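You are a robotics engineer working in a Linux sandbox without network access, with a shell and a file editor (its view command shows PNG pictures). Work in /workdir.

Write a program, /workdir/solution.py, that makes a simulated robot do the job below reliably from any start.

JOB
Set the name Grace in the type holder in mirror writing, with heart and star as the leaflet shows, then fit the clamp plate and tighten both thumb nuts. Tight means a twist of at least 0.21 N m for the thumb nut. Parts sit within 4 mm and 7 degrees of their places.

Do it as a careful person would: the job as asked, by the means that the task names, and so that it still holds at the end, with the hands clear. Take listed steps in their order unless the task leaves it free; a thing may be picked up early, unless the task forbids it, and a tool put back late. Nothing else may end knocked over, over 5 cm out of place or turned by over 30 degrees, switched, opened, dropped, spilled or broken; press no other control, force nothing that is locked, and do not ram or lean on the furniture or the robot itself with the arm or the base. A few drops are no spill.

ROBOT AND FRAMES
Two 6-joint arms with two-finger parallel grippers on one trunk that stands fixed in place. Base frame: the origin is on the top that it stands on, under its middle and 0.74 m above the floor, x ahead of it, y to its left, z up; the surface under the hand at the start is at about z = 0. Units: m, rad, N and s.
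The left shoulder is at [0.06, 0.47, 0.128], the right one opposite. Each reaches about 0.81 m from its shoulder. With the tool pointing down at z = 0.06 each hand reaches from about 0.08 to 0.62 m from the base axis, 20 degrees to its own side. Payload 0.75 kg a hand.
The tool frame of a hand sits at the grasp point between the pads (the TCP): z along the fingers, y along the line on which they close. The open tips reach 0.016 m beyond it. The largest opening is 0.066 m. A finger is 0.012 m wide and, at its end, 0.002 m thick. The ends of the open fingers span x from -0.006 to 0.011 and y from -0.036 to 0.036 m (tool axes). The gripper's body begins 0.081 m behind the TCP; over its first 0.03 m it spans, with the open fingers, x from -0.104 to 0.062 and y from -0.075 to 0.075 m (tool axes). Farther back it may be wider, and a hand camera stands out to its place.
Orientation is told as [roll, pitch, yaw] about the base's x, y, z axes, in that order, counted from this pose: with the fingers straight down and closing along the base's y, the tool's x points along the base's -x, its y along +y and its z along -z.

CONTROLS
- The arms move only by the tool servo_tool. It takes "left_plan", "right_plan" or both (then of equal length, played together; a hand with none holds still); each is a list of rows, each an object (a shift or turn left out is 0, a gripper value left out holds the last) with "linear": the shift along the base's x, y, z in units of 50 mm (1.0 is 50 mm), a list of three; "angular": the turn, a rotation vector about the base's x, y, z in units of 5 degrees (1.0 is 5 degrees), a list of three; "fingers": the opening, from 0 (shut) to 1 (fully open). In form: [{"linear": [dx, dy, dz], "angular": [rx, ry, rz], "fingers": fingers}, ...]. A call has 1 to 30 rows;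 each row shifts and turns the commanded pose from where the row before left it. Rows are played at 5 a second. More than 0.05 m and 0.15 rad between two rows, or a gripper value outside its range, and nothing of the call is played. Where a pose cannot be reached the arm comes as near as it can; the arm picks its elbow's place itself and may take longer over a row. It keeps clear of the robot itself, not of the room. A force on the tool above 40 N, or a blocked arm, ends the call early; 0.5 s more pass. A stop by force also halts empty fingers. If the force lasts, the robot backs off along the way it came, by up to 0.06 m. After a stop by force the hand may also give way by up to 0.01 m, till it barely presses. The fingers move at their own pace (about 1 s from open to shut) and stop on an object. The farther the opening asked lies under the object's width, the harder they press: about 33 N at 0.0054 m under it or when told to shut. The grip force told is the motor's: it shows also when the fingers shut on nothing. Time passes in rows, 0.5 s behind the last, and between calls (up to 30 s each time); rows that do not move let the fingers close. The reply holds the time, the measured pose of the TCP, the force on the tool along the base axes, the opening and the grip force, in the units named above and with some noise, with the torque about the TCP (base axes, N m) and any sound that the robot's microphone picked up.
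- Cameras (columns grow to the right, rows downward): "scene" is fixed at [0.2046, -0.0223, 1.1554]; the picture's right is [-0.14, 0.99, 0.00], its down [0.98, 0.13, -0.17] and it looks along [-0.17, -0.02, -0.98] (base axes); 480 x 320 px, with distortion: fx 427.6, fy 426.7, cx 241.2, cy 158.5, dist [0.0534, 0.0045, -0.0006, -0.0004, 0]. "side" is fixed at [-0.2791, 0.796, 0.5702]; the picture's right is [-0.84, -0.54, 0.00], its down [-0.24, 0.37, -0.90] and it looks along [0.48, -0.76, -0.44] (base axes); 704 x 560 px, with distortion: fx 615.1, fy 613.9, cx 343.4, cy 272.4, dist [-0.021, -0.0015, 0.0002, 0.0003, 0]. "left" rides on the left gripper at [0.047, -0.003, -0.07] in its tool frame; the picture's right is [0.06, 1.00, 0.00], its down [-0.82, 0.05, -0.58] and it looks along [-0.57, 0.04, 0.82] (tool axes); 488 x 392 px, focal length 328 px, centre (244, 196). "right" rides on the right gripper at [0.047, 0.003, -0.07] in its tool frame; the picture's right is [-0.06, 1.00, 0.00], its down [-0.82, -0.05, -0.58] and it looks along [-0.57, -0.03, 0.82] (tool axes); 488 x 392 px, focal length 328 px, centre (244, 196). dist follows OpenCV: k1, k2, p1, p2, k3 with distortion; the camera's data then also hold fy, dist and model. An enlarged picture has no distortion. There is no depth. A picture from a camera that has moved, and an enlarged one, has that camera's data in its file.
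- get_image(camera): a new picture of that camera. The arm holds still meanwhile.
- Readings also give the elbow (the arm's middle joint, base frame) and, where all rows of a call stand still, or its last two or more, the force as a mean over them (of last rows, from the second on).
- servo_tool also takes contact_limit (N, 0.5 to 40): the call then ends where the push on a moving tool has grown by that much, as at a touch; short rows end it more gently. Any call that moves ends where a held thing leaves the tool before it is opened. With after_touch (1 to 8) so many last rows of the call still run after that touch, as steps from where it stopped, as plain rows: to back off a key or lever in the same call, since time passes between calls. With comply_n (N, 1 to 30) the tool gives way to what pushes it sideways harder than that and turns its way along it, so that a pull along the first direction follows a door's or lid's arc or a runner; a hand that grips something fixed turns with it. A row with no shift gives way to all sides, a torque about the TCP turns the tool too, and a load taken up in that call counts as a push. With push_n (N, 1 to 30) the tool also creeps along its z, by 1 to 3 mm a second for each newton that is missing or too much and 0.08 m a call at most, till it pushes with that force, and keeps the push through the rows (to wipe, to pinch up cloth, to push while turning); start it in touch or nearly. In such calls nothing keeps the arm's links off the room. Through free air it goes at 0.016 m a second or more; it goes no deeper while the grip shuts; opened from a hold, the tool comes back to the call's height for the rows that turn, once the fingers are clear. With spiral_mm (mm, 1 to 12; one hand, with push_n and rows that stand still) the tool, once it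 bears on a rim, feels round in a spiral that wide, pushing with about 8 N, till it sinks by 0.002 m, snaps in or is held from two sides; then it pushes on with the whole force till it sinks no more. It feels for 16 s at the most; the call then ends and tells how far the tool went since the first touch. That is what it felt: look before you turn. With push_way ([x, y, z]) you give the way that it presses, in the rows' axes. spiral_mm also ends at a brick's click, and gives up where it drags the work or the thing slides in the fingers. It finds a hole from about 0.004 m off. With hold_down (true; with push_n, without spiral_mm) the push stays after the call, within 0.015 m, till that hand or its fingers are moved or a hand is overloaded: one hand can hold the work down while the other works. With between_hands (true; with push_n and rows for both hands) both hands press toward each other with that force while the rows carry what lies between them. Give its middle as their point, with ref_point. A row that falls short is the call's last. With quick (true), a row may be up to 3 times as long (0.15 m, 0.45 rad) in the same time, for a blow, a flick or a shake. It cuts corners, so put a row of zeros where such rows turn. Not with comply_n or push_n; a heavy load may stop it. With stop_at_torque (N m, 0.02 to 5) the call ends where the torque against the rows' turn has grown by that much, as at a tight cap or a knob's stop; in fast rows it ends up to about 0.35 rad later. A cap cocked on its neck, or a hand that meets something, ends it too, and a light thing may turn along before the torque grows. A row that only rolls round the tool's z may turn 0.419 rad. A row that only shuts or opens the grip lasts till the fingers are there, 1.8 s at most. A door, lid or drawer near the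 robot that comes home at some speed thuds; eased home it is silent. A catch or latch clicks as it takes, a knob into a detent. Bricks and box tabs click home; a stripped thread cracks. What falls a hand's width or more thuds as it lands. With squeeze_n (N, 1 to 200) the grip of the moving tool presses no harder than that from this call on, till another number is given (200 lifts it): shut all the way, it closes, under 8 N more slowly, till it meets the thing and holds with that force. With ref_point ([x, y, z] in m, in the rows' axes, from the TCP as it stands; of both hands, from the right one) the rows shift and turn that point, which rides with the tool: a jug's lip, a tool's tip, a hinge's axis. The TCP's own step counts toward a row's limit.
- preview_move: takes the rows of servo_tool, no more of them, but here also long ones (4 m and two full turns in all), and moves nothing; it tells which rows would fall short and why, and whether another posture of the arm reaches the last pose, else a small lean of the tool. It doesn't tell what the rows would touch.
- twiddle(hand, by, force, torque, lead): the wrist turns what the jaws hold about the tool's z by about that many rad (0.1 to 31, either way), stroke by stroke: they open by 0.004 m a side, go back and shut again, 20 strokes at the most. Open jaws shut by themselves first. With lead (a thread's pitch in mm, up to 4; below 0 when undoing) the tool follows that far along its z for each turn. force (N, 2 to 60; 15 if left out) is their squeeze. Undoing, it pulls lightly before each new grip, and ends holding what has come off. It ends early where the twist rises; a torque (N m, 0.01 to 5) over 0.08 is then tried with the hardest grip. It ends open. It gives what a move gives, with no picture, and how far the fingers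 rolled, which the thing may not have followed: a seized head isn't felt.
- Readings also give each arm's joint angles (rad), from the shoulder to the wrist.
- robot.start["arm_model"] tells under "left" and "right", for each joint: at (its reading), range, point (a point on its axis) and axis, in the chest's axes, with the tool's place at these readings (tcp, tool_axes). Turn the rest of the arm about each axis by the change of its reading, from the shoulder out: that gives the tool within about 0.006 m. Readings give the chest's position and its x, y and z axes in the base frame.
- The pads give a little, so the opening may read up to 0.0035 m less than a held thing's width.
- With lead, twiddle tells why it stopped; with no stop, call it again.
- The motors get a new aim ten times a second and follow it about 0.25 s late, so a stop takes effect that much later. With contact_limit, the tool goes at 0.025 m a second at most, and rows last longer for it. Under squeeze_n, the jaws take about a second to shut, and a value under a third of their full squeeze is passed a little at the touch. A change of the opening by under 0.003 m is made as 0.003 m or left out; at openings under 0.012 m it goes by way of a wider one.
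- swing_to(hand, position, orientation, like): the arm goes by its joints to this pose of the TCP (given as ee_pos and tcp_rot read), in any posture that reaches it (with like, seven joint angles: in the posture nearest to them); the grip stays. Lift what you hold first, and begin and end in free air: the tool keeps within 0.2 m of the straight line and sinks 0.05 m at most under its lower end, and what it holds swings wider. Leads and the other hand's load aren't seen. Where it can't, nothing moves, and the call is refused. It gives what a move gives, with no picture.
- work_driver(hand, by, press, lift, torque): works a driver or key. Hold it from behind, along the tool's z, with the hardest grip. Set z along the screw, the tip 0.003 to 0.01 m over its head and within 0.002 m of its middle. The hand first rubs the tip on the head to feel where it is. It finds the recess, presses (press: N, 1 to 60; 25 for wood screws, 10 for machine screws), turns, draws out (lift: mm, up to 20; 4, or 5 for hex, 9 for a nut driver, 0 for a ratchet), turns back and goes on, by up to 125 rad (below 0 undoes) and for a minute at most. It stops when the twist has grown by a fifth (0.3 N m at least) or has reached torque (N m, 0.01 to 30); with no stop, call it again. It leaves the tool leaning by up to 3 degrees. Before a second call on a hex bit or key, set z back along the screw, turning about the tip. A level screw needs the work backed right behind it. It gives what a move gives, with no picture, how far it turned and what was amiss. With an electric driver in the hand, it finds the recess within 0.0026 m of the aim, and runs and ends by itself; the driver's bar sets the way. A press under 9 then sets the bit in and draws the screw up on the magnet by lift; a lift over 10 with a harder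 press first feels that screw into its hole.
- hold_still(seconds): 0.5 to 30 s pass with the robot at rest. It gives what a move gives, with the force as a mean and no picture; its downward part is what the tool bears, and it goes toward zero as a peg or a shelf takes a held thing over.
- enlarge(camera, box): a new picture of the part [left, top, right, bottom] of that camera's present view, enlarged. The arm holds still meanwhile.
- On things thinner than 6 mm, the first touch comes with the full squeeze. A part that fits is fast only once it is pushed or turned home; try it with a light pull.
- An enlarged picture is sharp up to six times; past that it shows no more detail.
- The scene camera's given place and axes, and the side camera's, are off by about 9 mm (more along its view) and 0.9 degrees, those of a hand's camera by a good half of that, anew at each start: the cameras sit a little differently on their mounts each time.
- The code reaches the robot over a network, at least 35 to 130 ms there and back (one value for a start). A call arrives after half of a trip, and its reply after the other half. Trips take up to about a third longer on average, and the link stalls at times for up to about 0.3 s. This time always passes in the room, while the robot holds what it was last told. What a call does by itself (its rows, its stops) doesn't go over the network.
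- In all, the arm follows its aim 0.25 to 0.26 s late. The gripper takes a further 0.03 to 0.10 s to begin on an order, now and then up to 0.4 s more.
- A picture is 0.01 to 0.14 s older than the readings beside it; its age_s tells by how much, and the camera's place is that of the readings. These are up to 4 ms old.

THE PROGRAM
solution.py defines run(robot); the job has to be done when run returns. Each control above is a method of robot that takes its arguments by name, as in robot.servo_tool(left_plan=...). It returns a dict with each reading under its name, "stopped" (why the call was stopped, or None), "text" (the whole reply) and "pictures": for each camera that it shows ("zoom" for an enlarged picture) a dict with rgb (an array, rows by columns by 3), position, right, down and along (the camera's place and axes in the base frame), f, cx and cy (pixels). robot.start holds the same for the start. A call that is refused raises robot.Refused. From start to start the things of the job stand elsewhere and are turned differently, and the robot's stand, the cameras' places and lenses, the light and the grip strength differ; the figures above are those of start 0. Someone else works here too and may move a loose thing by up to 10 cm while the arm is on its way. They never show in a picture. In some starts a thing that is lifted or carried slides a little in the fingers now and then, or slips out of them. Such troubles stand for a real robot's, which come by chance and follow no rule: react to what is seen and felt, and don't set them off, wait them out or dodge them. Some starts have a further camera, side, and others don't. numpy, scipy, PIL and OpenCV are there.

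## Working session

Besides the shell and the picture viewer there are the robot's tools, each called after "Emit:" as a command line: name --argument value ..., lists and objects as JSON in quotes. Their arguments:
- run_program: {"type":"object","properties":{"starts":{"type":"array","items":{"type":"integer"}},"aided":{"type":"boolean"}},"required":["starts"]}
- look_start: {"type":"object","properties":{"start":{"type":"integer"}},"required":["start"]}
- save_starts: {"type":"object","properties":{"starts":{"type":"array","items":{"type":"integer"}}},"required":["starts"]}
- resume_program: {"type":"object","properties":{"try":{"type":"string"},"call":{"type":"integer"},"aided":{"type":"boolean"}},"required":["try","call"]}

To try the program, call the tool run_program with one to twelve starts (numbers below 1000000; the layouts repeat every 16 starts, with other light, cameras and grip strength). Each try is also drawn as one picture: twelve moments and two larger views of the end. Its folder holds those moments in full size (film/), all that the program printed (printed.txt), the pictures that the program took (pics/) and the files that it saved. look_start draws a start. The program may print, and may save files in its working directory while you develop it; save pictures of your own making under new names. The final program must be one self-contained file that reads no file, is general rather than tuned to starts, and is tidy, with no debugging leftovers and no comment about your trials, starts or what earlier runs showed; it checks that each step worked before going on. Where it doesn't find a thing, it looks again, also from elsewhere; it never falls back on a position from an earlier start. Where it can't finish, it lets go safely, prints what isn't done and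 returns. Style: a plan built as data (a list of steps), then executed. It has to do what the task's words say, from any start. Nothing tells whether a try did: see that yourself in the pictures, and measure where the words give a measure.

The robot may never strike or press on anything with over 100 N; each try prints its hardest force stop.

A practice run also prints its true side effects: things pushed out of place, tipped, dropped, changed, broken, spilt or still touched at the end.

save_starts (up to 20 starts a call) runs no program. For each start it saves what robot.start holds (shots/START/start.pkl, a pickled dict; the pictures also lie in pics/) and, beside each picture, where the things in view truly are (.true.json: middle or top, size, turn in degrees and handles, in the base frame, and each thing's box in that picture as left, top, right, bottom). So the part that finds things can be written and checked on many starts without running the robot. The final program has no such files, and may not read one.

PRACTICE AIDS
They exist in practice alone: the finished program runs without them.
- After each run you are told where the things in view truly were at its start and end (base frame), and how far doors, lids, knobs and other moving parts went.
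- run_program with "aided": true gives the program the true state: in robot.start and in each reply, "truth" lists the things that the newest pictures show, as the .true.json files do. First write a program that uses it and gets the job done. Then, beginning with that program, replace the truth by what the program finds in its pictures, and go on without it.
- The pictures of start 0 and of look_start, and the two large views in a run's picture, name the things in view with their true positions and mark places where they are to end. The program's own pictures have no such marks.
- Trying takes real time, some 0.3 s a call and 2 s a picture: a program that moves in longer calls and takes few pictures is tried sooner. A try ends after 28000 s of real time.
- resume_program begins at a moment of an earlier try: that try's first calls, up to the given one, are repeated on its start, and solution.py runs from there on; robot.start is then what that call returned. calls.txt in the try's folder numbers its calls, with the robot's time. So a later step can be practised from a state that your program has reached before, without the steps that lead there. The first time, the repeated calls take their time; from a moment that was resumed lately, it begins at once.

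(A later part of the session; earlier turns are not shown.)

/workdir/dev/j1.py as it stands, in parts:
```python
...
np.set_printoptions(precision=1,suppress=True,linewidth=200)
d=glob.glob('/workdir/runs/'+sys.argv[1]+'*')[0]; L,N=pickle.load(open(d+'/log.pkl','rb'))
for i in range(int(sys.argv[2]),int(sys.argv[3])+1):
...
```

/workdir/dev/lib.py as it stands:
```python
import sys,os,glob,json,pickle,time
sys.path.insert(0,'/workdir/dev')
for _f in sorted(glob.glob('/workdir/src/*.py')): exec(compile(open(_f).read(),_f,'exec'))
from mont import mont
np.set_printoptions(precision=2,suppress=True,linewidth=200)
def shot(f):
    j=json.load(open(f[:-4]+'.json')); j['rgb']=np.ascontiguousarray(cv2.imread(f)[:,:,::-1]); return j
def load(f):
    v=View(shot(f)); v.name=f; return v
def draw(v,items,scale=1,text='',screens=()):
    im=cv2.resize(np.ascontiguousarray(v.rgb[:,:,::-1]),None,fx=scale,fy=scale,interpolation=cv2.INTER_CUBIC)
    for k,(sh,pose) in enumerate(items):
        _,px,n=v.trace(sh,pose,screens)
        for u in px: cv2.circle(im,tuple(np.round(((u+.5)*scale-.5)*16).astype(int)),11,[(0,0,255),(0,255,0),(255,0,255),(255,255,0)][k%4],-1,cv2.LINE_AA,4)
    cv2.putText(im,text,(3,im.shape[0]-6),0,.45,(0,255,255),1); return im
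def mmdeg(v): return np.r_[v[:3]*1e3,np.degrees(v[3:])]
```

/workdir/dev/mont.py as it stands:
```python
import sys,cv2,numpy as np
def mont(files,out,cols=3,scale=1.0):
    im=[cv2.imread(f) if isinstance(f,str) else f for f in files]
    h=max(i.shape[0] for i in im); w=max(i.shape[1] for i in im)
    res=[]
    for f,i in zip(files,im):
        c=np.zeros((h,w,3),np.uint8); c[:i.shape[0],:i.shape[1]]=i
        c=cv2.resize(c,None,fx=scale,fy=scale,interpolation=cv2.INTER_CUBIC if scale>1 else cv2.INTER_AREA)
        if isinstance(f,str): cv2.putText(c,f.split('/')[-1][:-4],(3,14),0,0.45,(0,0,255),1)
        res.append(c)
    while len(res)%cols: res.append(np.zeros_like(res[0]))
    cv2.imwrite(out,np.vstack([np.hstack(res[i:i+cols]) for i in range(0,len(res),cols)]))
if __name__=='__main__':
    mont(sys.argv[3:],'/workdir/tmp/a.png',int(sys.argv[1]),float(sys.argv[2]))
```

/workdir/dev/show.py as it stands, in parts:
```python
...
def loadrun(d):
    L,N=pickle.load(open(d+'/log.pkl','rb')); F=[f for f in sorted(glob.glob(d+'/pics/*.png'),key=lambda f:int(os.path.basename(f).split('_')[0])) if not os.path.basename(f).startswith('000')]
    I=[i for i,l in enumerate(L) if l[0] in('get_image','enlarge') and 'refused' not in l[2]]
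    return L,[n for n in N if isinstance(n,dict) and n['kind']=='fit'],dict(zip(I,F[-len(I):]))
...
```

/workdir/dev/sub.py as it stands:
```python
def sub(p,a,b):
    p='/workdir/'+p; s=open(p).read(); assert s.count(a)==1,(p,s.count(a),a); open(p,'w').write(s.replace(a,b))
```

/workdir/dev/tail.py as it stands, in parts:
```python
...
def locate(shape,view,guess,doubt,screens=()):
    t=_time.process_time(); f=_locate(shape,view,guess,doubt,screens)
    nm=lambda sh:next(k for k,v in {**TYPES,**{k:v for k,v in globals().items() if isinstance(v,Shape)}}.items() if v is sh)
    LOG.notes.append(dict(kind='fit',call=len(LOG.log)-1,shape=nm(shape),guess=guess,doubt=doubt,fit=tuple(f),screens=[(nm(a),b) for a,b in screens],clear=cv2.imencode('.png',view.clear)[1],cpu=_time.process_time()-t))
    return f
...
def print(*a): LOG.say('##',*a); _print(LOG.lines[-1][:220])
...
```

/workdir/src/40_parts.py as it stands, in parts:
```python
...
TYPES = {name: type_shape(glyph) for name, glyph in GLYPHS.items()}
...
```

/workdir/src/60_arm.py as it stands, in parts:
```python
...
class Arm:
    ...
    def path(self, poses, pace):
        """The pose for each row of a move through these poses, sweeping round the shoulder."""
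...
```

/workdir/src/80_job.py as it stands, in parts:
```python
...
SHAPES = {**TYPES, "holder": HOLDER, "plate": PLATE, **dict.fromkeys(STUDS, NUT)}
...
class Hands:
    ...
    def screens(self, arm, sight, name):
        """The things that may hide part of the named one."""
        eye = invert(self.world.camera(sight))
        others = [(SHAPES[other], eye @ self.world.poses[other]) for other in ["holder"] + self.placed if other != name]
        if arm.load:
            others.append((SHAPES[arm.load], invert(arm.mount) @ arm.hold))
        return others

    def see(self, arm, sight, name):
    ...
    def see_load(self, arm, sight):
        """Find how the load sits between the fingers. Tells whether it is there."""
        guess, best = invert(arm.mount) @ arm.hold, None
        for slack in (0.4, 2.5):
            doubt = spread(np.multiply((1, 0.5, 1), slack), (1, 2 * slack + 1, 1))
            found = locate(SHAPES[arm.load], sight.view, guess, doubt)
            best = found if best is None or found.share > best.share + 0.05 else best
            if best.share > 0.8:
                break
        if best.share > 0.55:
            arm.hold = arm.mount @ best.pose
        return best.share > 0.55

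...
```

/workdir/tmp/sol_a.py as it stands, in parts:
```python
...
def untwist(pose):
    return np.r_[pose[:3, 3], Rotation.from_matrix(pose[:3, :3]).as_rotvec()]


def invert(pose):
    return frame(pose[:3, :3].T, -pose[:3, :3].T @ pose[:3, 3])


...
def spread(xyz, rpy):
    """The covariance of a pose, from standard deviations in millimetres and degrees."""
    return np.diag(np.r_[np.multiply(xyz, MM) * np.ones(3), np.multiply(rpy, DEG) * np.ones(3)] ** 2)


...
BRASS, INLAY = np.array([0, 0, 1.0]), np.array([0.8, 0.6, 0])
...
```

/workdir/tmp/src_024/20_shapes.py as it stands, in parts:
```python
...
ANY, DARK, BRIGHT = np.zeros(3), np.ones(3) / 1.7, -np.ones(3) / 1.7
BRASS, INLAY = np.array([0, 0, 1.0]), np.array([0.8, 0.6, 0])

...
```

View /workdir/tmp/a.png

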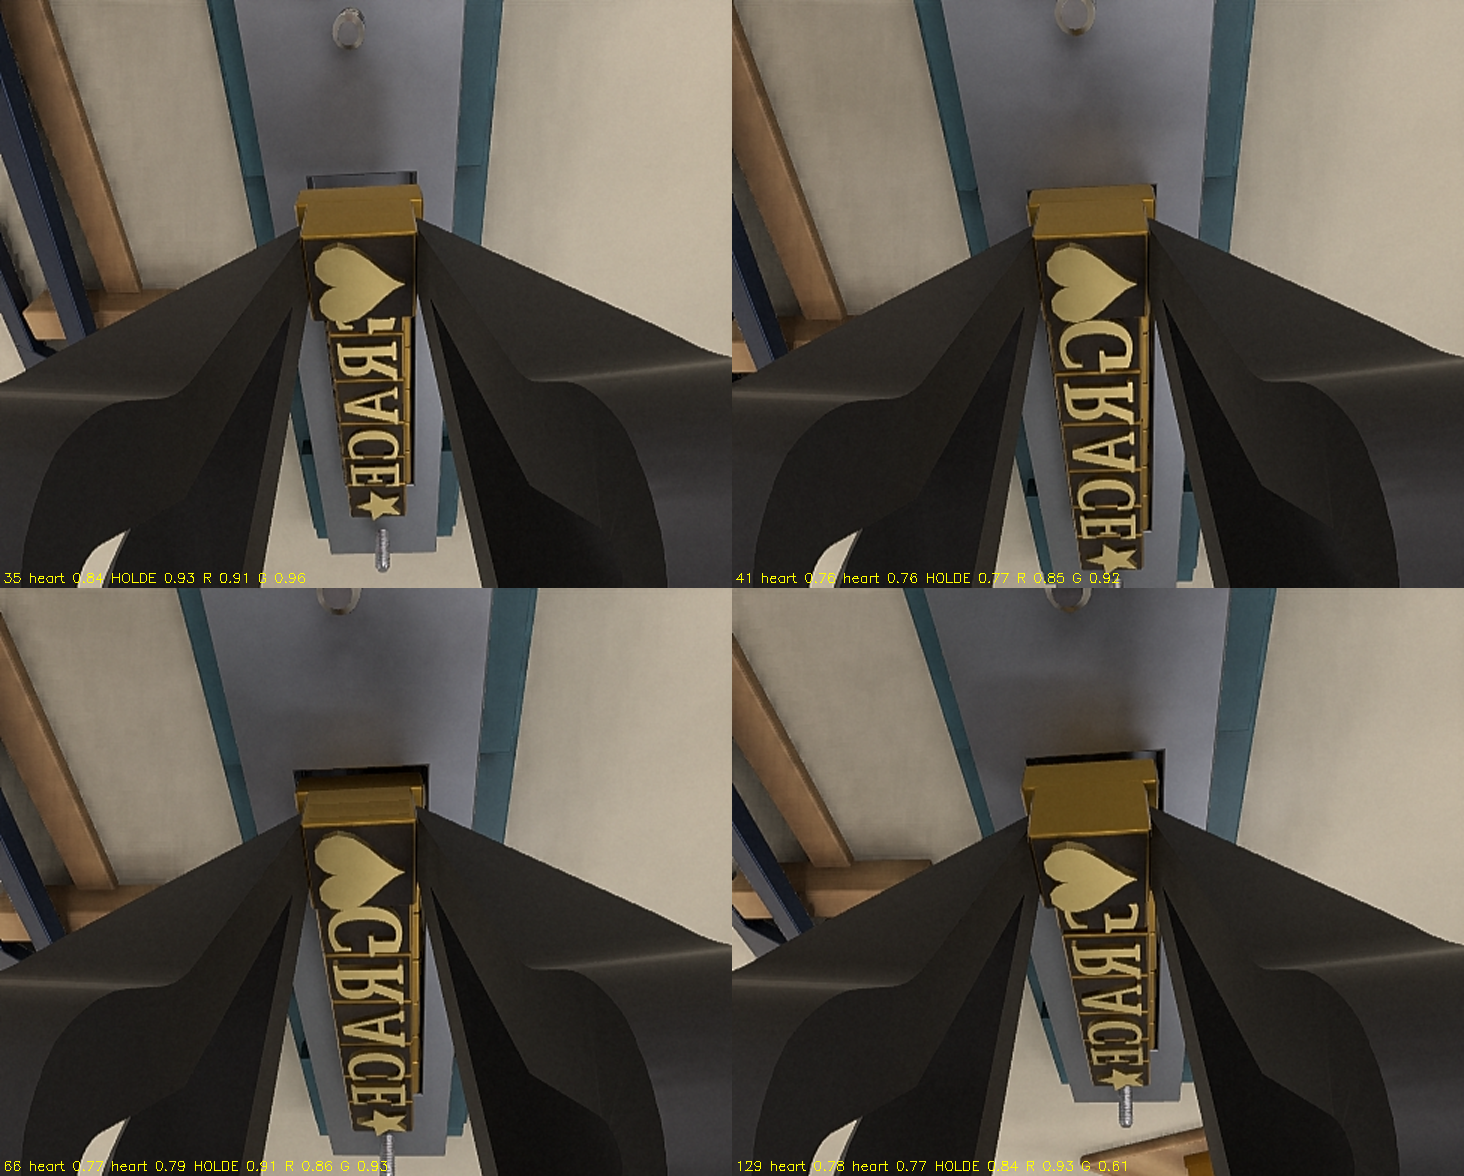

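```bash
cd /workdir; cat > dev/h1.py <<'E'
# held type fits: consistency for different tones
from lib import *
from show import loadrun,getshape
import copy
def variant(sh,tone,foot=True):
    s=copy.copy(sh); s.tone=sh.tone.copy(); m=(sh.tone==BRASS).all(1); s.tone[m]=tone
    return s
tones={'blue':BRASS,'y1':np.array([-.4,-.4,.8]),'y2':np.array([-.3,-.3,.9]),'y3':np.array([-.7,-.5,1.2])}
for run in sys.argv[1:]:
    d=glob.glob('runs/'+run+'*')[0]; L,N,P=loadrun(d); seen=set(); ref=None; res={}
    for n in N:
        if n['shape'] not in TYPES or n['screens'] or n['call'] in seen: continue
        if abs(math.sqrt(n['doubt'][0,0])-.4e-3)>1e-6: continue
        seen.add(n['call']); v=load(P[n['call']]); v.clear=cv2.imdecode(n['clear'],0)
        if ref is None or ref[0]!=n['shape'] or n['call']-ref[2]>12 or np.linalg.norm(untwist(invert(ref[1])@n['guess'])[3:])>.3: ref=[n['shape'],n['guess'],n['call']]; print('--',n['shape'])
        ref[2]=n['call']; out=[]
        for k,t in tones.items():
            f=locate(variant(TYPES[n['shape']],t),v,ref[1],spread((2.5,1.2,2.5),(1,6,1))); e=mmdeg(untwist(invert(ref[1])@f.pose))
            out.append('%s %.2f x%5.1f z%5.1f p%5.1f'%(k,f.share,e[0],e[2],e[4]))
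        print(n['call'],' | '.join(out))
E
python3 dev/h1.py 026 | tail -70; python3 dev/h1.py 028 | head -24
```

```text
136 blue 0.82 x -0.2 z -0.2 p  0.3 | y1 0.81 x  0.1 z  0.3 p -0.0 | y2 0.82 x -0.0 z -0.1 p -0.0 | y3 0.81 x  0.1 z  0.2 p  0.0
138 blue 0.80 x -0.3 z -0.1 p  0.5 | y1 0.80 x  0.2 z  0.3 p -0.1 | y2 0.83 x  0.0 z  0.1 p -0.0 | y3 0.80 x  0.2 z  0.3 p -0.0
140 blue 0.79 x -0.0 z  0.0 p  0.0 | y1 0.80 x -0.0 z -0.1 p  0.0 | y2 0.79 x -0.1 z -0.3 p -0.1 | y3 0.78 x -0.0 z -0.1 p  0.0
142 blue 0.73 x -0.1 z  0.1 p  0.4 | y1 0.79 x  0.3 z  0.3 p -0.2 | y2 0.80 x  0.2 z  0.3 p -0.1 | y3 0.79 x  0.2 z  0.3 p -0.2
144 blue 0.74 x -1.0 z -0.5 p  1.8 | y1 0.78 x  0.1 z -0.1 p -0.3 | y2 0.76 x  0.1 z -0.2 p -0.3 | y3 0.76 x  0.1 z -0.2 p -0.4
146 blue 0.68 x -0.1 z -0.1 p  0.1 | y1 0.74 x  0.1 z -0.2 p -0.5 | y2 0.78 x  0.2 z -0.0 p -0.4 | y3 0.75 x  0.1 z -0.2 p -0.5
148 blue 0.61 x  1.2 z  0.7 p -1.9 | y1 0.75 x  0.1 z  0.0 p -0.3 | y2 0.74 x  0.2 z  0.2 p -0.2 | y3 0.76 x  0.1 z -0.1 p -0.4
150 blue 0.65 x  0.2 z  0.7 p  0.4 | y1 0.74 x -0.0 z -0.4 p -0.4 | y2 0.72 x  0.3 z  0.4 p -0.1 | y3 0.73 x -0.0 z -0.4 p -0.4
152 blue 0.64 x  0.4 z  1.0 p  0.2 | y1 0.76 x  0.0 z -0.3 p -0.3 | y2 0.74 x  0.2 z  0.3 p -0.0 | y3 0.76 x  0.0 z -0.2 p -0.3
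-- C
167 blue 0.90 x -0.0 z -0.2 p  0.1 | y1 0.80 x -0.0 z -0.1 p -0.2 | y2 0.87 x  0.0 z -0.3 p  0.2 | y3 0.84 x  0.0 z -0.2 p -0.0
171 blue 0.83 x  0.5 z -0.5 p -1.0 | y1 0.77 x -0.1 z -0.0 p -0.0 | y2 0.79 x -0.1 z -0.1 p  0.0 | y3 0.79 x -0.1 z -0.1 p  0.0
-- C
187 blue 0.81 x -0.0 z  0.2 p  0.3 | y1 0.80 x  0.0 z  0.2 p  0.2 | y2 0.80 x  0.0 z  0.2 p  0.2 | y3 0.80 x -0.0 z  0.1 p  0.2
189 blue 0.84 x -0.2 z -0.1 p  0.5 | y1 0.83 x  0.1 z  0.4 p  0.1 | y2 0.82 x  0.1 z  0.3 p  0.2 | y3 0.82 x  0.1 z  0.4 p  0.1
191 blue 0.83 x -0.2 z  0.1 p  0.5 | y1 0.78 x  0.2 z  0.6 p  0.1 | y2 0.79 x  0.1 z  0.5 p  0.2 | y3 0.79 x  0.2 z  0.5 p  0.1
193 blue 0.80 x  0.0 z  0.3 p  0.3 | y1 0.80 x  0.1 z  0.3 p  0.2 | y2 0.82 x  0.1 z  0.3 p  0.2 | y3 0.81 x  0.0 z  0.3 p  0.2
195 blue 0.71 x  1.4 z  0.9 p -2.2 | y1 0.78 x  0.2 z  0.2 p -0.2 | y2 0.78 x  0.2 z  0.4 p -0.2 | y3 0.79 x  0.1 z  0.1 p -0.2
197 blue 0.68 x  1.6 z  1.4 p -2.2 | y1 0.83 x -0.1 z -0.4 p -0.3 | y2 0.80 x  0.2 z  0.5 p  0.1 | y3 0.81 x -0.1 z -0.4 p -0.3
199 blue 0.62 x -0.1 z  0.8 p  1.0 | y1 0.74 x -0.1 z -0.4 p -0.3 | y2 0.74 x  0.3 z  0.9 p  0.1 | y3 0.72 x -0.1 z -0.5 p -0.3
201 blue 0.64 x  0.1 z  0.9 p  0.6 | y1 0.77 x  0.2 z  0.4 p  0.0 | y2 0.74 x  0.2 z  0.7 p  0.2 | y3 0.75 x  0.2 z  0.4 p  0.0
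-- A
218 blue 0.97 x  0.3 z -0.4 p -0.0 | y1 0.86 x  0.2 z -0.3 p -0.2 | y2 0.91 x  0.2 z -0.4 p -0.1 | y3 0.88 x  0.3 z -0.4 p -0.2
222 blue 0.92 x  0.2 z -0.4 p  0.0 | y1 0.88 x  0.2 z -0.4 p  0.0 | y2 0.88 x  0.2 z -0.4 p  0.0 | y3 0.89 x  0.2 z -0.4 p  0.0
-- A
238 blue 0.86 x  0.0 z -0.1 p  0.1 | y1 0.84 x  0.1 z  0.1 p  0.1 | y2 0.85 x  0.1 z -0.0 p  0.1 | y3 0.84 x  0.1 z  0.1 p  0.1
240 blue 0.84 x -0.2 z -0.6 p -0.0 | y1 0.78 x  0.1 z -0.1 p -0.1 | y2 0.85 x -0.1 z -0.4 p -0.2 | y3 0.78 x  0.1 z -0.1 p -0.1
242 blue 0.84 x -0.3 z -0.6 p  0.2 | y1 0.77 x  0.2 z -0.0 p -0.3 | y2 0.83 x  0.0 z -0.3 p -0.2 | y3 0.79 x  0.1 z -0.1 p -0.2
244 blue 0.73 x -0.9 z -1.0 p  1.3 | y1 0.76 x  0.2 z  0.0 p -0.4 | y2 0.78 x  0.0 z -0.3 p -0.3 | y3 0.76 x  0.2 z -0.0 p -0.4
246 blue 0.76 x  0.0 z -0.1 p -0.0 | y1 0.79 x  0.3 z  0.1 p -0.4 | y2 0.82 x  0.3 z  0.2 p -0.3 | y3 0.79 x  0.3 z  0.1 p -0.4
248 blue 0.75 x  1.5 z  1.1 p -2.2 | y1 0.80 x  0.1 z -0.3 p -0.5 | y2 0.81 x  0.2 z -0.1 p -0.4 | y3 0.79 x  0.1 z -0.3 p -0.5
250 blue 0.63 x -0.7 z  0.7 p  2.5 | y1 0.74 x  0.4 z  0.8 p  0.0 | y2 0.73 x  0.6 z  1.5 p  0.6 | y3 0.70 x  0.4 z  0.6 p -0.1
252 blue 0.65 x  0.1 z  0.8 p  0.7 | y1 0.79 x  0.5 z  0.9 p -0.3 | y2 0.79 x  0.6 z  1.1 p -0.2 | y3 0.78 x  0.6 z  0.9 p -0.3
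-- R
271 blue 0.93 x  0.1 z -0.0 p -0.0 | y1 0.87 x  0.1 z  0.1 p -0.2 | y2 0.90 x  0.1 z  0.0 p -0.1 | y3 0.87 x  0.1 z  0.0 p -0.2
275 blue 0.91 x  0.3 z -0.2 p -0.4 | y1 0.90 x  0.0 z -0.0 p -0.0 | y2 0.89 x  0.0 z  0.0 p  0.0 | y3 0.90 x  0.1 z -0.0 p  0.0
-- R
292 blue 0.83 x  0.1 z  0.2 p  0.2 | y1 0.82 x  0.1 z  0.3 p  0.2 | y2 0.82 x  0.1 z  0.3 p  0.2 | y3 0.83 x  0.1 z  0.3 p  0.2
294 blue 0.84 x -0.4 z -0.7 p  0.2 | y1 0.78 x  0.1 z -0.1 p -0.1 | y2 0.81 x -0.1 z -0.4 p -0.1 | y3 0.79 x  0.0 z -0.2 p -0.1
296 blue 0.81 x -0.4 z -0.9 p  0.2 | y1 0.75 x  0.0 z -0.4 p -0.3 | y2 0.78 x -0.2 z -0.8 p -0.2 | y3 0.74 x -0.1 z -0.5 p -0.2
298 blue 0.77 x -0.1 z -0.4 p  0.0 | y1 0.82 x -0.0 z -0.2 p -0.1 | y2 0.82 x -0.1 z -0.3 p -0.1 | y3 0.83 x -0.0 z -0.3 p -0.1
300 blue 0.66 x  0.2 z  0.4 p  0.2 | y1 0.72 x  0.4 z  0.6 p -0.2 | y2 0.74 x  0.5 z  0.8 p -0.1 | y3 0.73 x  0.3 z  0.4 p -0.2
302 blue 0.61 x  1.6 z  1.8 p -1.7 | y1 0.69 x  0.1 z -0.1 p -0.3 | y2 0.69 x  0.3 z  0.7 p  0.1 | y3 0.69 x  0.1 z -0.1 p -0.3
304 blue 0.57 x -0.1 z  0.9 p  1.2 | y1 0.70 x -0.2 z -1.1 p -0.6 | y2 0.75 x  0.1 z -0.1 p -0.3 | y3 0.69 x -0.2 z -1.1 p -0.6
306 blue 0.67 x  0.3 z  1.3 p  0.8 | y1 0.74 x  0.4 z  0.8 p  0.1 | y2 0.72 x  0.5 z  1.3 p  0.2 | y3 0.75 x  0.5 z  1.0 p  0.1
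-- G
325 blue 0.89 x  0.1 z  0.1 p -0.1 | y1 0.86 x  0.1 z  0.1 p -0.2 | y2 0.88 x  0.1 z  0.0 p -0.1 | y3 0.88 x  0.2 z -0.0 p -0.2
329 blue 0.89 x  0.7 z -0.5 p -0.9 | y1 0.86 x  0.1 z -0.0 p  0.1 | y2 0.83 x  0.0 z -0.0 p  0.1 | y3 0.86 x  0.1 z -0.1 p  0.1
-- G
346 blue 0.89 x  0.0 z  0.1 p  0.1 | y1 0.87 x  0.0 z  0.1 p  0.2 | y2 0.88 x  0.0 z  0.1 p  0.2 | y3 0.88 x -0.0 z  0.1 p  0.2
348 blue 0.89 x -0.4 z -0.5 p  0.5 | y1 0.83 x  0.1 z  0.3 p  0.1 | y2 0.84 x  0.1 z  0.2 p  0.1 | y3 0.83 x  0.1 z  0.3 p  0.1
350 blue 0.85 x -0.8 z -0.4 p  1.4 | y1 0.79 x  0.2 z  0.5 p  0.1 | y2 0.80 x  0.1 z  0.4 p  0.2 | y3 0.80 x  0.2 z  0.5 p  0.1
352 blue 0.91 x -1.1 z -1.0 p  1.5 | y1 0.86 x  0.2 z  0.2 p -0.1 | y2 0.86 x  0.1 z  0.1 p  0.1 | y3 0.86 x  0.1 z  0.2 p -0.1
354 blue 0.86 x -1.2 z -1.0 p  1.8 | y1 0.85 x  0.2 z  0.3 p -0.1 | y2 0.86 x  0.2 z  0.3 p -0.0 | y3 0.86 x  0.2 z  0.3 p -0.1
356 blue 0.70 x  1.6 z  1.2 p -2.3 | y1 0.75 x  0.0 z -0.2 p -0.2 | y2 0.77 x  0.3 z  0.6 p -0.1 | y3 0.77 x  0.1 z -0.1 p -0.2
358 blue 0.62 x  0.2 z  0.4 p  0.1 | y1 0.77 x -0.1 z -0.5 p -0.3 | y2 0.74 x  0.2 z  0.2 p -0.1 | y3 0.77 x -0.1 z -0.5 p -0.3
360 blue 0.73 x -0.1 z  0.7 p  1.1 | y1 0.81 x  0.3 z  0.9 p  0.2 | y2 0.78 x  0.4 z  0.9 p  0.1 | y3 0.81 x  0.4 z  0.9 p  0.2
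-- heart
379 blue 0.79 x  0.1 z -0.1 p -0.1 | y1 0.75 x  0.1 z -0.1 p -0.2 | y2 0.77 x  0.1 z -0.1 p -0.1 | y3 0.82 x  0.1 z -0.1 p -0.1
383 blue 0.89 x  0.7 z -0.7 p -0.7 | y1 0.78 x  0.0 z -0.0 p  0.0 | y2 0.79 x  0.0 z -0.1 p  0.1 | y3 0.78 x  0.0 z -0.1 p  0.0
-- heart
400 blue 0.75 x -0.1 z -0.1 p  0.3 | y1 0.75 x  0.1 z  0.2 p  0.3 | y2 0.75 x -0.0 z -0.0 p  0.3 | y3 0.73 x  0.1 z  0.1 p  0.3
402 blue 0.79 x -0.4 z -0.3 p  0.7 | y1 0.71 x  0.2 z  0.4 p  0.1 | y2 0.73 x  0.2 z  0.4 p  0.2 | y3 0.72 x  0.2 z  0.3 p  0.0
404 blue 0.72 x -0.3 z -0.1 p  0.6 | y1 0.72 x  0.3 z  0.5 p  0.1 | y2 0.73 x  0.2 z  0.5 p  0.2 | y3 0.73 x  0.2 z  0.4 p  0.0
406 blue 0.62 x -1.3 z -0.4 p  2.6 | y1 0.72 x  0.6 z  0.9 p -0.2 | y2 0.70 x  0.1 z  0.4 p  0.3 | y3 0.75 x  0.4 z  0.5 p -0.3
408 blue 0.63 x  0.2 z  0.3 p -0.0 | y1 0.76 x  0.3 z  0.3 p -0.3 | y2 0.72 x  0.4 z  0.7 p -0.1 | y3 0.76 x  0.3 z  0.2 p -0.3
410 blue 0.61 x  0.3 z  0.6 p  0.0 | y1 0.74 x  0.3 z  0.4 p -0.2 | y2 0.73 x  0.3 z  0.7 p  0.2 | y3 0.74 x  0.3 z  0.3 p -0.2
412 blue 0.70 x  2.4 z  2.4 p -2.7 | y1 0.70 x  0.2 z  0.7 p  0.5 | y2 0.72 x  0.3 z  0.9 p  0.5 | y3 0.69 x  0.1 z  0.6 p  0.4
414 blue 0.81 x  0.9 z  1.2 p -1.0 | y1 0.68 x -0.8 z -0.1 p  1.6 | y2 0.77 x  1.0 z  1.1 p -1.1 | y3 0.70 x -0.7 z -0.0 p  1.4
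416 blue 0.74 x  1.5 z  1.5 p -1.5 | y1 0.66 x -0.9 z  0.0 p  2.2 | y2 0.72 x  1.4 z  1.4 p -1.5 | y3 0.71 x -0.2 z  0.4 p  0.9
-- heart
13 blue 0.82 x  0.1 z -0.3 p -0.2 | y1 0.74 x -0.0 z -0.1 p -0.1 | y2 0.79 x  0.0 z -0.2 p -0.1 | y3 0.78 x  0.0 z -0.2 p -0.1
17 blue 0.82 x  0.3 z -0.7 p -0.0 | y1 0.76 x -0.0 z -0.3 p  0.2 | y2 0.77 x  0.0 z -0.4 p  0.2 | y3 0.78 x  0.0 z -0.4 p  0.2
-- heart
31 blue 0.82 x  0.0 z  0.1 p  0.0 | y1 0.82 x -0.1 z -0.0 p  0.1 | y2 0.82 x -0.0 z  0.0 p  0.0 | y3 0.82 x -0.1 z -0.0 p  0.1
33 blue 0.72 x -0.2 z  0.3 p  0.8 | y1 0.83 x  0.1 z  0.1 p -0.0 | y2 0.79 x  0.3 z  0.7 p  0.3 | y3 0.85 x  0.1 z  0.1 p -0.0
35 blue 0.85 x -0.5 z -0.1 p  1.1 | y1 0.81 x  0.1 z  0.3 p  0.0 | y2 0.84 x -0.1 z  0.1 p  0.2 | y3 0.81 x  0.1 z  0.2 p  0.0
37 blue 0.74 x -0.8 z -0.2 p  1.4 | y1 0.75 x  0.1 z  0.3 p  0.0 | y2 0.73 x -0.0 z  0.2 p  0.3 | y3 0.75 x  0.1 z  0.3 p  0.0
39 blue 0.77 x -0.8 z -0.4 p  1.4 | y1 0.77 x  0.1 z  0.2 p  0.0 | y2 0.79 x  0.1 z  0.3 p  0.2 | y3 0.78 x  0.1 z  0.2 p -0.0
41 blue 0.76 x  0.8 z  0.9 p -0.6 | y1 0.77 x  0.1 z  0.2 p -0.1 | y2 0.79 x  0.5 z  0.7 p -0.2 | y3 0.77 x  0.1 z  0.2 p -0.1
43 blue 0.67 x -0.1 z  0.1 p  0.3 | y1 0.79 x  0.1 z  0.2 p -0.0 | y2 0.78 x -0.2 z  0.0 p  0.3 | y3 0.79 x  0.1 z  0.2 p -0.1
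45 blue 0.76 x  2.6 z  2.1 p -3.2 | y1 0.78 x  0.2 z  0.2 p -0.2 | y2 0.77 x -0.4 z -0.1 p  0.7 | y3 0.79 x  0.2 z  0.3 p -0.2
47 blue 0.75 x  0.1 z  0.2 p  0.0 | y1 0.81 x -0.0 z  0.1 p  0.1 | y2 0.82 x  0.0 z  0.1 p  0.0 | y3 0.81 x -0.1 z  0.0 p  0.1
49 blue 0.76 x  2.0 z  1.7 p -2.4 | y1 0.78 x -0.0 z  0.1 p  0.1 | y2 0.80 x -0.1 z  0.1 p  0.2 | y3 0.78 x -0.0 z  0.1 p  0.1
51 blue 0.68 x  2.4 z  2.0 p -3.0 | y1 0.80 x -0.0 z  0.0 p -0.0 | y2 0.80 x -0.2 z -0.1 p  0.1 | y3 0.80 x -0.0 z  0.0 p -0.0
53 blue 0.74 x  0.0 z  0.1 p -0.0 | y1 0.83 x -0.0 z  0.1 p  0.0 | y2 0.83 x -0.0 z  0.0 p  0.0 | y3 0.82 x -0.0 z  0.0 p  0.0
58 blue 0.82 x -0.9 z -0.5 p  1.3 | y1 0.81 x  0.1 z  0.1 p -0.2 | y2 0.83 x -0.2 z -0.1 p  0.2 | y3 0.82 x  0.1 z  0.1 p -0.2
60 blue 0.80 x -0.7 z -0.4 p  1.0 | y1 0.83 x  0.1 z  0.1 p -0.3 | y2 0.83 x -0.2 z -0.1 p  0.2 | y3 0.83 x  0.1 z  0.1 p -0.3
62 blue 0.79 x -0.9 z -0.5 p  1.4 | y1 0.78 x  0.3 z  0.3 p -0.3 | y2 0.82 x -0.5 z -0.3 p  0.6 | y3 0.78 x  0.3 z  0.3 p -0.3
64 blue 0.67 x  0.3 z  0.4 p -0.3 | y1 0.81 x  0.1 z  0.1 p -0.1 | y2 0.80 x -0.0 z  0.1 p  0.0 | y3 0.81 x  0.0 z  0.1 p -0.1
66 blue 0.75 x  3.0 z  2.6 p -3.5 | y1 0.81 x  0.1 z  0.2 p -0.0 | y2 0.82 x  0.0 z  0.1 p  0.0 | y3 0.81 x  0.1 z  0.2 p -0.0
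68 blue 0.76 x  2.6 z  2.2 p -3.1 | y1 0.81 x  0.0 z  0.1 p  0.0 | y2 0.81 x -0.1 z -0.0 p  0.2 | y3 0.81 x  0.0 z  0.1 p -0.0
70 blue 0.76 x  2.8 z  2.5 p -3.2 | y1 0.79 x  0.1 z  0.2 p -0.0 | y2 0.82 x -0.1 z  0.0 p  0.1 | y3 0.81 x  0.1 z  0.1 p -0.1
72 blue 0.75 x  3.0 z  2.6 p -3.7 | y1 0.79 x  0.1 z  0.2 p -0.1 | y2 0.79 x  0.1 z  0.2 p -0.0 | y3 0.79 x  0.1 z  0.1 p -0.1
```

```bash
cd /workdir; grep -l swing_to dev/*.py; cat dev/sub.py; python3 - <<'E'
import sys; sys.path.insert(0,'dev')
from sub import sub
sub('src/20_shapes.py','BRASS, INLAY = np.array([0, 0, 1.0]), np.array([0.8, 0.6, 0])','BRASS, GLYPH, INLAY = np.array([(-0.4, -0.4, 0.8), (0, 0, -1), (0.8, 0.6, 0)])')
sub('src/40_parts.py','-BRASS','GLYPH')
sub('src/80_job.py','''        others = [(SHAPES[other], eye @ self.world.poses[other]) for other in ["holder"] + self.placed if other != name]
        if arm.load:
            others.append((SHAPES[arm.load], invert(arm.mount) @ arm.hold))
        return others
''','''        others = {other: eye @ self.world.poses[other] for other in ["holder"] + self.placed}
        if arm.load:
            others[arm.load] = invert(arm.mount) @ arm.hold
        return [(SHAPES[other], pose) for other, pose in others.items() if other != name]
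''')
sub('src/80_job.py','found = locate(SHAPES[arm.load], sight.view, guess, doubt)','found = locate(SHAPES[arm.load], sight.view, guess, doubt, self.screens(arm, sight, arm.load))')
import pickle,glob
L,N=pickle.load(open(glob.glob('runs/028*')[0]+'/log.pkl','rb'))
for i in (180,181,196,197,217,218,219,220,221,222,224,226,100): print(i,L[i][0],L[i][2].get('text',L[i][2])[:700],'\n')
E
cat dev/e13.py | head -30
```

```text
def sub(p,a,b):
    p='/workdir/'+p; s=open(p).read(); assert s.count(a)==1,(p,s.count(a),a); open(p,'w').write(s.replace(a,b))
180 preview_move right hand would fall short: row 11, 12 (row 11: the arm would meet the robot's body; short by 0.007 m and 0.0 rad; no clear posture reaches the last pose from here) 

181 preview_move right hand would fall short: row 8, 9 (row 8: the arm would meet the robot's body; short by 0.015 m and 0.0 rad; no clear posture reaches the last pose from here) 

196 preview_move right hand would fall short: row 21 (row 21: the arm would meet the robot's body; short by 0.018 m and 0.0 rad; no clear posture reaches the last pose from here; it does with the tool turned by [-0.244, 0.454, 0.035] rad about the base axes) 

197 preview_move right hand would fall short: row 22 (row 22: the arm would meet the robot's body; short by 0.006 m and 0.0 rad; no clear posture reaches the last pose from here; it does with the tool turned by [-0.209, 0.157, 0.017] rad about the base axes) 

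217 preview_move right hand would fall short: row 8, 9 (row 8: the arm would meet the robot's body; short by 0.022 m and 0.0 rad; no clear posture reaches the last pose from here) 

218 preview_move right hand would fall short: row 9, 10 (row 9: the arm would meet the robot's body; short by 0.027 m and 0.0 rad; no clear posture reaches the last pose from here) 

219 preview_move right hand would fall short: row 9, 10 (row 9: the arm would meet the robot's body; short by 0.009 m and 0.0 rad; no clear posture reaches the last pose from here) 

220 preview_move right hand would fall short: row 11, 12 (row 11: the arm would meet the robot's body; short by 0.03 m and 0.0 rad; no clear posture reaches the last pose from here) 

221 preview_move every row is in reach 

222 servo_tool time: 566.1
left_ee_pos: [0.2019, 0.3071, 0.1307]
left_tcp_rot: [0.012, -0.026, -0.88]
left_ft_force: [-0.2, -0.7, -0.3]
left_ft_torque: [-0.02, -0.03, 0.02]
left_gripper_width: 0.0403
left_gripper_force: 0.0
left_joint angles: [0.864, -0.44, 0.0, 2.33, -0.012, 1.225, -0.01]
left_elbow: [0.0121, 0.526, 0.4252]
right_ee_pos: [0.1899, -0.4396, 0.0841]
right_tcp_rot: [0.049, 0.375, 0.178]
right_ft_force: [1.1, -0.6, -0.4]
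right_ft_torque: [0.04, -0.11, 0.0]
right_gripper_width: 0.0437
right_gripper_force: 0.0
right_joint angles: [0.164, -0.349, 0.0, 2.485, 0.045, 1.384, -0.023]
right_elbow: [0.014, -0.4779, 0.4298]
right joints allow a turn about the tool's z of: [0.524, -0.175]
chest position: 

224 servo_tool time: 567.8
left_ee_pos: [0.2019, 0.3071, 0.1307]
left_tcp_rot: [0.012, -0.026, -0.88]
left_ft_force: [1.1, -0.7, 0.0]
left_ft_torque: [-0.02, 0.03, -0.02]
left_gripper_width: 0.0403
left_gripper_force: 0.0
left_joint angles: [0.864, -0.44, 0.0, 2.33, -0.012, 1.225, -0.01]
left_elbow: [0.0121, 0.526, 0.4252]
right_ee_pos: [0.1861, -0.4452, 0.0604]
right_tcp_rot: [0.043, 0.398, 0.157]
right_ft_force: [0.4, 0.4, 1.7]
right_ft_torque: [0.0, 0.1, -0.02]
right_gripper_width: 0.0437
right_gripper_force: 0.1
right_joint angles: [0.138, -0.286, 0.0, 2.536, 0.038, 1.292, -0.03]
right_elbow: [0.033, -0.474, 0.4329]
right hand out of reach, approached as far as the arm can: row 5 (row 5: the arm would  

226 servo_tool time: 568.8
left_ee_pos: [0.2019, 0.3071, 0.1307]
left_tcp_rot: [0.012, -0.026, -0.88]
left_ft_force: [0.8, 0.2, 0.2]
left_ft_torque: [0.01, 0.0, 0.02]
left_gripper_width: 0.0403
left_gripper_force: 0.1
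left_joint angles: [0.864, -0.44, 0.0, 2.33, -0.012, 1.225, -0.01]
left_elbow: [0.0121, 0.526, 0.4252]
right_ee_pos: [0.1859, -0.4453, 0.06]
right_tcp_rot: [0.043, 0.398, 0.157]
right_ft_force: [0.3, -0.4, 3.1]
right_ft_torque: [0.02, 0.09, 0.0]
right_gripper_width: 0.0437
right_gripper_force: 0.2
right_joint angles: [0.136, -0.286, 0.0, 2.536, 0.038, 1.292, -0.03]
right_elbow: [0.033, -0.474, 0.4329]
right hand out of reach, approached as far as the arm can: row 1 (row 1: the arm would meet  

100 servo_tool time: 478.9
left_ee_pos: [0.2011, 0.3081, 0.1308]
left_tcp_rot: [0.012, -0.028, -0.88]
left_ft_force: [-0.9, 1.4, -0.8]
left_ft_torque: [-0.06, -0.06, 0.01]
left_gripper_width: 0.0403
left_gripper_force: 0.0
left_joint angles: [0.864, -0.445, 0.0, 2.334, -0.012, 1.225, -0.012]
left_elbow: [0.011, 0.527, 0.424]
right_ee_pos: [0.304, -0.2504, 0.053]
right_tcp_rot: [-0.021, -0.293, 1.553]
right_ft_force: [-2.8, -4.9, 7.0]
right_ft_torque: [0.04, -0.11, -0.01]
right_gripper_width: 0.0201
right_gripper_force: 33.2
right_joint angles: [0.597, -0.024, 0.0, 2.26, 0.337, 0.744, -1.185]
right_elbow: [0.103, -0.4412, 0.4289]
right joints allow a turn about the tool's z of: [4.189, -1.745]
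chest positio 


def _axis(job,_):
    arm=job.right; l=job.left; l.aim=l.angles; l.command=SENTL; l.sag=l.solve(SENTL,l.angles,true=False)-l.angles
    arm.aim=arm.angles; C=SENT; arm.command=C; arm.sag=arm.solve(C,arm.angles,true=False)-arm.angles
    job.hover(shift(0,0,70*MM)@HALF_TURN@DOWN,ROW+['plate'])
    job.steer(arm,'holder',shift(0,0,50*MM)@HALF_TURN@DOWN,ROW+['plate'],2,2)
    for a in (80,80,-80,-80):
        arm.roll(a*DEG,quick=True); job.watch(arm,ROW+['plate']); LOG.say('tool',mmdeg(job.world.errors[job.world.slots['right','tool']]).round(2),_fits())
_pl=[p for p in PLAN if p[0]!='screw on the far nut']
PLAN.insert([p[0] for p in PLAN].index('screw on the far nut'),('screw on the far nut',_axis,None))
```

```bash
cd /workdir; cat dev/lay.py; python3 dev/lay.py; python3 - <<'E'
import pickle,glob
L,N=pickle.load(open(glob.glob('/workdir/runs/028*')[0]+'/log.pkl','rb'))
for i in (224,): print(L[i][2]['text'][640:])
for i in range(395,412):
    if L[i][0]=='preview_move': print(i,L[i][2]['text'][:200])
    if L[i][0]=='servo_tool': print(i,L[i][2]['right_ee_pos'],L[i][2]['right_tcp_rot'],L[i][2]['right_joint angles'])
print(L[0][2].get('arm_model'))
E
```

```text
import json,glob,sys
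def truth(s):
    T={}
    for f in glob.glob(f'/workdir/shots/{s}/pics/*.true.json'):
        for t in json.load(open(f))['things']:
            L=T.setdefault(t['name'],[])
            if t.get('centre') not in [x.get('centre') for x in L]: L.append(t)
    return T
if __name__=='__main__':
  for s in range(36):
    T=truth(s)
    f=lambda n:' '.join('(%.3f,%.3f,%.3f|%s,%s)'%(*t['centre'],t.get('yaw'),t.get('tilt')) for t in T.get(n,[]))
    g=lambda n:' '.join('(%.3f,%.3f)'%(*t['centre'][:2],) for t in T.get(n,[]))
    print(s,'H',g('type holder'),'C',g('type case'),[t['yaw'] for t in T.get('type case',[])],'P',f('clamp plate'),'R',g('plate rest'),[t['yaw'] for t in T.get('plate rest',[])],'N',g('thumb nut'),'L',g('leaflet'))
  print(T.keys())
0 H  C (0.117,0.207) [-64.0] P (-0.099,-0.104,0.003|4.0,0) R (0.210,-0.270) [-90.0] N (0.219,0.017) (-0.035,-0.212) L (0.361,-0.172)
1 H (0.300,-0.263) C (0.293,0.090) [-94.0] P (0.430,-0.334,0.016|63.0,0) R (0.432,-0.247) [-97.0] N (0.209,-0.381) (0.137,-0.309) L (0.632,-0.190)
2 H (0.300,-0.163) C (0.199,0.176) [-66.0] P (0.436,-0.331,0.011|-69.0,25) R (0.409,-0.288) [-78.0] N (0.225,-0.171) (0.390,-0.143) L (0.628,-0.167)
3 H (0.250,-0.213) C (0.250,0.135) [-118.0] P (0.339,-0.271,0.017|-101.0,0) R (0.339,-0.271) [-101.0] N (0.131,-0.365) (0.423,-0.184) L (0.569,-0.225)
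4 H (0.250,-0.213) C (0.181,0.154) [-83.0] P (0.327,-0.387,0.011|-89.0,25) R (0.360,-0.320) [-90.0] N (0.176,-0.331) (0.374,-0.129) L (0.579,-0.151)
5 H (0.150,-0.213) C (0.220,0.126) [-103.0] P (0.291,-0.335,0.016|-76.0,0) R (0.302,-0.249) [-87.0] N (0.038,-0.320) (0.231,-0.166) L (0.474,-0.148)
6 H (0.250,-0.213) C (0.281,0.114) [-111.0] P (0.354,-0.367,0.016|103.0,17) R (0.333,-0.337) [-97.0] N (0.086,-0.197) (0.424,-0.107) L (0.566,-0.262)
7 H (0.300,-0.263) C (0.275,0.121) [-104.0] P (0.379,-0.292,0.011|87.0,25) R (0.410,-0.370) [-90.0] N (0.203,-0.265) (0.123,-0.281) L (0.592,-0.203)
8 H (0.200,-0.263) C (0.303,0.075) [-86.0] P (0.295,-0.481,0.016|-99.0,0) R (0.291,-0.386) [-86.0] N (0.285,-0.187) (0.085,-0.224) L (0.515,-0.171)
9 H (0.300,-0.263) C (0.218,0.115) [-54.0] P (0.405,-0.259,0.011|-97.0,25) R (0.383,-0.300) [-92.0] N (0.188,-0.453) (0.203,-0.348) L (0.619,-0.259)
10 H (0.300,-0.263) C (0.227,0.113) [-61.0] P (0.410,-0.135,0.003|-85.0,0) R (0.410,-0.370) [-90.0] N (0.148,-0.370) (0.485,-0.223) L (0.641,-0.137)
11 H (0.300,-0.263) C (0.304,0.061) [-74.0] P (0.431,-0.305,0.011|-96.0,25) R (0.410,-0.431) [-79.0] N (0.157,-0.206) (0.385,-0.109) L (0.641,-0.137)
12 H (0.200,-0.263) C (0.225,0.123) [-112.0] P (0.349,-0.218,0.012|80.0,5) R (0.310,-0.370) [-90.0] N (0.103,-0.179) (0.263,-0.166) L (0.544,-0.234)
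13 H (0.300,-0.263) C (0.250,0.071) [-59.0] P (0.433,-0.333,0.016|76.0,0) R (0.454,-0.314) [-91.0] N (0.207,-0.167) (0.204,-0.456) L (0.614,-0.282)
14 H (0.300,-0.263) C (0.228,0.063) [-88.0] P (0.427,-0.072,0.003|95.0,0) R (0.410,-0.370) [-90.0] N (0.122,-0.114) (0.132,-0.359) L (0.627,-0.191)
15 H (0.250,-0.213) C (0.191,0.122) [-54.0] P (0.371,-0.339,0.016|-77.0,6) R (0.380,-0.262) [-97.0] N (0.308,-0.179) (0.168,-0.321) L (0.567,-0.140)
16 H  C (0.117,0.207) [-64.0] P (-0.099,-0.104,0.003|4.0,0) R (0.210,-0.270) [-90.0] N (0.219,0.017) (-0.035,-0.212) L (0.361,-0.172)
17 H (0.300,-0.263) C (0.293,0.090) [-94.0] P (0.430,-0.334,0.016|63.0,0) R (0.432,-0.247) [-97.0] N (0.209,-0.381) (0.137,-0.309) L (0.632,-0.190)
18 H (0.300,-0.163) C (0.199,0.176) [-66.0] P (0.436,-0.331,0.011|-69.0,25) R (0.409,-0.288) [-78.0] N (0.225,-0.171) (0.390,-0.143) L (0.628,-0.167)
19 H (0.250,-0.213) C (0.250,0.135) [-118.0] P (0.339,-0.271,0.017|-101.0,0) R (0.339,-0.271) [-101.0] N (0.131,-0.365) (0.423,-0.184) L (0.569,-0.225)
20 H (0.250,-0.213) C (0.181,0.154) [-83.0] P (0.327,-0.387,0.011|-89.0,25) R (0.360,-0.320) [-90.0] N (0.176,-0.331) (0.374,-0.129) L (0.579,-0.151)
21 H (0.150,-0.213) C (0.220,0.126) [-103.0] P (0.291,-0.335,0.016|-76.0,0) R (0.302,-0.249) [-87.0] N (0.038,-0.320) (0.231,-0.166) L (0.474,-0.148)
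22 H (0.250,-0.213) C (0.281,0.114) [-111.0] P (0.354,-0.367,0.016|103.0,17) R (0.333,-0.337) [-97.0] N (0.086,-0.197) (0.424,-0.107) L (0.566,-0.262)
23 H (0.300,-0.263) C (0.275,0.121) [-104.0] P (0.379,-0.292,0.011|87.0,25) R (0.410,-0.370) [-90.0] N (0.203,-0.265) (0.123,-0.281) L (0.592,-0.203)
24 H (0.200,-0.263) C (0.303,0.075) [-86.0] P (0.295,-0.481,0.016|-99.0,0) R (0.291,-0.386) [-86.0] N (0.285,-0.187) (0.085,-0.224) L (0.515,-0.171)
25 H (0.300,-0.263) C (0.218,0.115) [-54.0] P (0.405,-0.259,0.011|-97.0,25) R (0.383,-0.300) [-92.0] N (0.188,-0.453) (0.203,-0.348) L (0.619,-0.259)
26 H (0.300,-0.263) C (0.227,0.113) [-61.0] P (0.410,-0.135,0.003|-85.0,0) R (0.410,-0.370) [-90.0] N (0.148,-0.370) (0.485,-0.223) L (0.641,-0.137)
27 H (0.300,-0.263) C (0.304,0.061) [-74.0] P (0.431,-0.305,0.011|-96.0,25) R (0.410,-0.431) [-79.0] N (0.157,-0.206) (0.385,-0.109) L (0.641,-0.137)
28 H (0.200,-0.263) C (0.225,0.123) [-112.0] P (0.349,-0.218,0.012|80.0,5) R (0.310,-0.370) [-90.0] N (0.103,-0.179) (0.263,-0.166) L (0.544,-0.234)
29 H (0.300,-0.263) C (0.250,0.071) [-59.0] P (0.433,-0.333,0.016|76.0,0) R (0.454,-0.314) [-91.0] N (0.207,-0.167) (0.204,-0.456) L (0.614,-0.282)
30 H (0.300,-0.263) C (0.228,0.063) [-88.0] P (0.427,-0.072,0.003|95.0,0) R (0.410,-0.370) [-90.0] N (0.122,-0.114) (0.132,-0.359) L (0.627,-0.191)
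31 H (0.250,-0.213) C (0.191,0.122) [-54.0] P (0.371,-0.339,0.016|-77.0,6) R (0.380,-0.262) [-97.0] N (0.308,-0.179) (0.168,-0.321) L (0.567,-0.140)
32 H  C (0.117,0.207) [-64.0] P (-0.099,-0.104,0.003|4.0,0) R (0.210,-0.270) [-90.0] N (0.219,0.017) (-0.035,-0.212) L (0.361,-0.172)
33 H (0.300,-0.263) C (0.293,0.090) [-94.0] P (0.430,-0.334,0.016|63.0,0) R (0.432,-0.247) [-97.0] N (0.209,-0.381) (0.137,-0.309) L (0.632,-0.190)
34 H (0.300,-0.163) C (0.199,0.176) [-66.0] P (0.436,-0.331,0.011|-69.0,25) R (0.409,-0.288) [-78.0] N (0.225,-0.171) (0.390,-0.143) L (0.628,-0.167)
35 H (0.250,-0.213) C (0.250,0.135) [-118.0] P (0.339,-0.271,0.017|-101.0,0) R (0.339,-0.271) [-101.0] N (0.131,-0.365) (0.423,-0.184) L (0.569,-0.225)
dict_keys(['star type', 'letter e type', 'letter c type', 'letter a type', 'letter r type', 'letter g type', 'heart type', 'clamp plate', 'thumb nut', 'letter b type', 'type holder', 'type case', 'letter k type', 'plate rest', 'leaflet'])
proached as far as the arm can: row 5 (row 5: the arm would meet the robot's body; short by 0.004 m and 0.0 rad)
right joints allow a turn about the tool's z of: [0.175, 0.0]
chest position: [0.0, -0.0003, 0.1279]
chest axes: [[1.0, 0.0, 0.0], [0.0, 1.0, 0.0], [0.0, 0.0, 1.0]]
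stops so far: 2, the hardest at 58 N
395 right hand would fall short: row 8, 9 (row 8: the arm would meet the robot's body; short by 0.012 m and 0.0 rad; no clear posture reaches the last pose from here)
396 right hand would fall short: row 9, 10 (row 9: the arm would meet the robot's body; short by 0.017 m and 0.0 rad; no clear posture reaches the last pose from here)
397 right hand would fall short: row 10 (row 10: the arm would meet the robot's body; short by 0.054 m and 0.0 rad; no clear posture reaches the last pose from here; it does with the tool turned by [-0.24
398 right hand would fall short: row 11, 12 (row 11: the arm would meet the robot's body; short by 0.022 m and 0.0 rad; no clear posture reaches the last pose from here)
399 every row is in reach
400 [0.1915, -0.4429, 0.0861] [0.042, 0.374, 0.167] [0.148, -0.353, 0.0, 2.478, 0.037, 1.391, -0.024]
402 [0.1896, -0.4487, 0.0364] [0.033, 0.402, 0.126] [0.117, -0.201, 0.0, 2.564, 0.033, 1.18, -0.021]
404 [0.1923, -0.4489, 0.0392] [0.035, 0.381, 0.128] [0.113, -0.218, 0.0, 2.562, 0.033, 1.18, -0.026]
406 [0.1906, -0.4491, 0.0203] [0.03, 0.391, 0.119] [0.115, -0.15, 0.0, 2.588, 0.033, 1.096, -0.019]
408 [0.1917, -0.4494, 0.0203] [0.033, 0.384, 0.121] [0.11, -0.152, 0.0, 2.587, 0.033, 1.091, -0.024]
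410 [0.1919, -0.4494, 0.0204] [0.031, 0.384, 0.119] [0.112, -0.152, 0.0, 2.587, 0.033, 1.091, -0.024]
411 [0.1934, -0.4492, 0.0309] [0.033, 0.374, 0.12] [0.112, -0.194, 0.0, 2.574, 0.031, 1.136, -0.024]
{'left': {'at': [1.06762, 0.42987, 0.0, 0.8395, 0.0, 1.88443, 1.0664], 'range': [[-3.05433, 3.05433], [-1.81514, 1.22173], [0.0, 0.0], [0.03491, 3.10669], [-3.05433, 3.05433], [-1.8326, 2.19911], [-3.05433, 3.05433]], 'point': [[0.06, 0.47, -0.048], [0.06, 0.47, 0.0], [0.06, 0.47, 0.0], [0.1464, 0.313, 0.2479], [0.2385, 0.1457, 0.3073], [0.2845, 0.062, 0.337], [0.2839, 0.0632, 0.2322]], 'axis': [[0.0, 0.0, -1.0], [0.8761, 0.4822, 0.0], [0.0, 0.0, 0.0], [0.8761, 0.4822, 0.0], [-0.4605, 0.8366, -0.2968], [0.8761, 0.4822, 0.0], [0.006, -0.0108, 0.9999]], 'slides': [False, False, False, False, False, False, False], 'tcp': [0.2834, 0.0642, 0.1372], 'tool_axes': [[-1.0, 0.0004, 0.0052], [0.0005, 0.9999, 0.0108], [-0.0052, 0.0108, -0.9999]]}, 'right': {'at': [0.66323, -0.04904, 0.0, 1.46049, 0.0007, 1.74097, 0.66253], 'range': [[-3.05433, 3.05433], [-1.81514, 1.22173], [0.0, 0.0], [0.03491, 3.10669], [-3.05433, 3.05433], [-1.8326, 2.19911], [-3.05433, 3.05433]], 'point': [[0.06, -0.47, -0.048], [0.06, -0.47, 0.0], [0.06, -0.47, 0.0], [0.0953, -0.4424, 0.3026], [0.2509, -0.3209, 0.3344], [0.3287, -0.2601, 0.3502], [0.3277, -0.2607, 0.2455]], 'axis': [[0.0, 0.0, 1.0], [-0.6157, 0.788, 0.0], [0.0, 0.0, 0.0], [-0.6157, 0.788, 0.0], [0.778, 0.6079, 0.1588], [-0.6158, 0.7879, 0.0007], [-0.0088, -0.006, -0.9999]], 'slides': [False, False, False, False, False, False, False], 'tcp': [0.327, -0.2613, 0.1505], 'tool_axes': [[-1.0, -0.0001, 0.008], [-0.0002, 1.0, -0.006], [-0.008, -0.006, -1.0]]}}
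```

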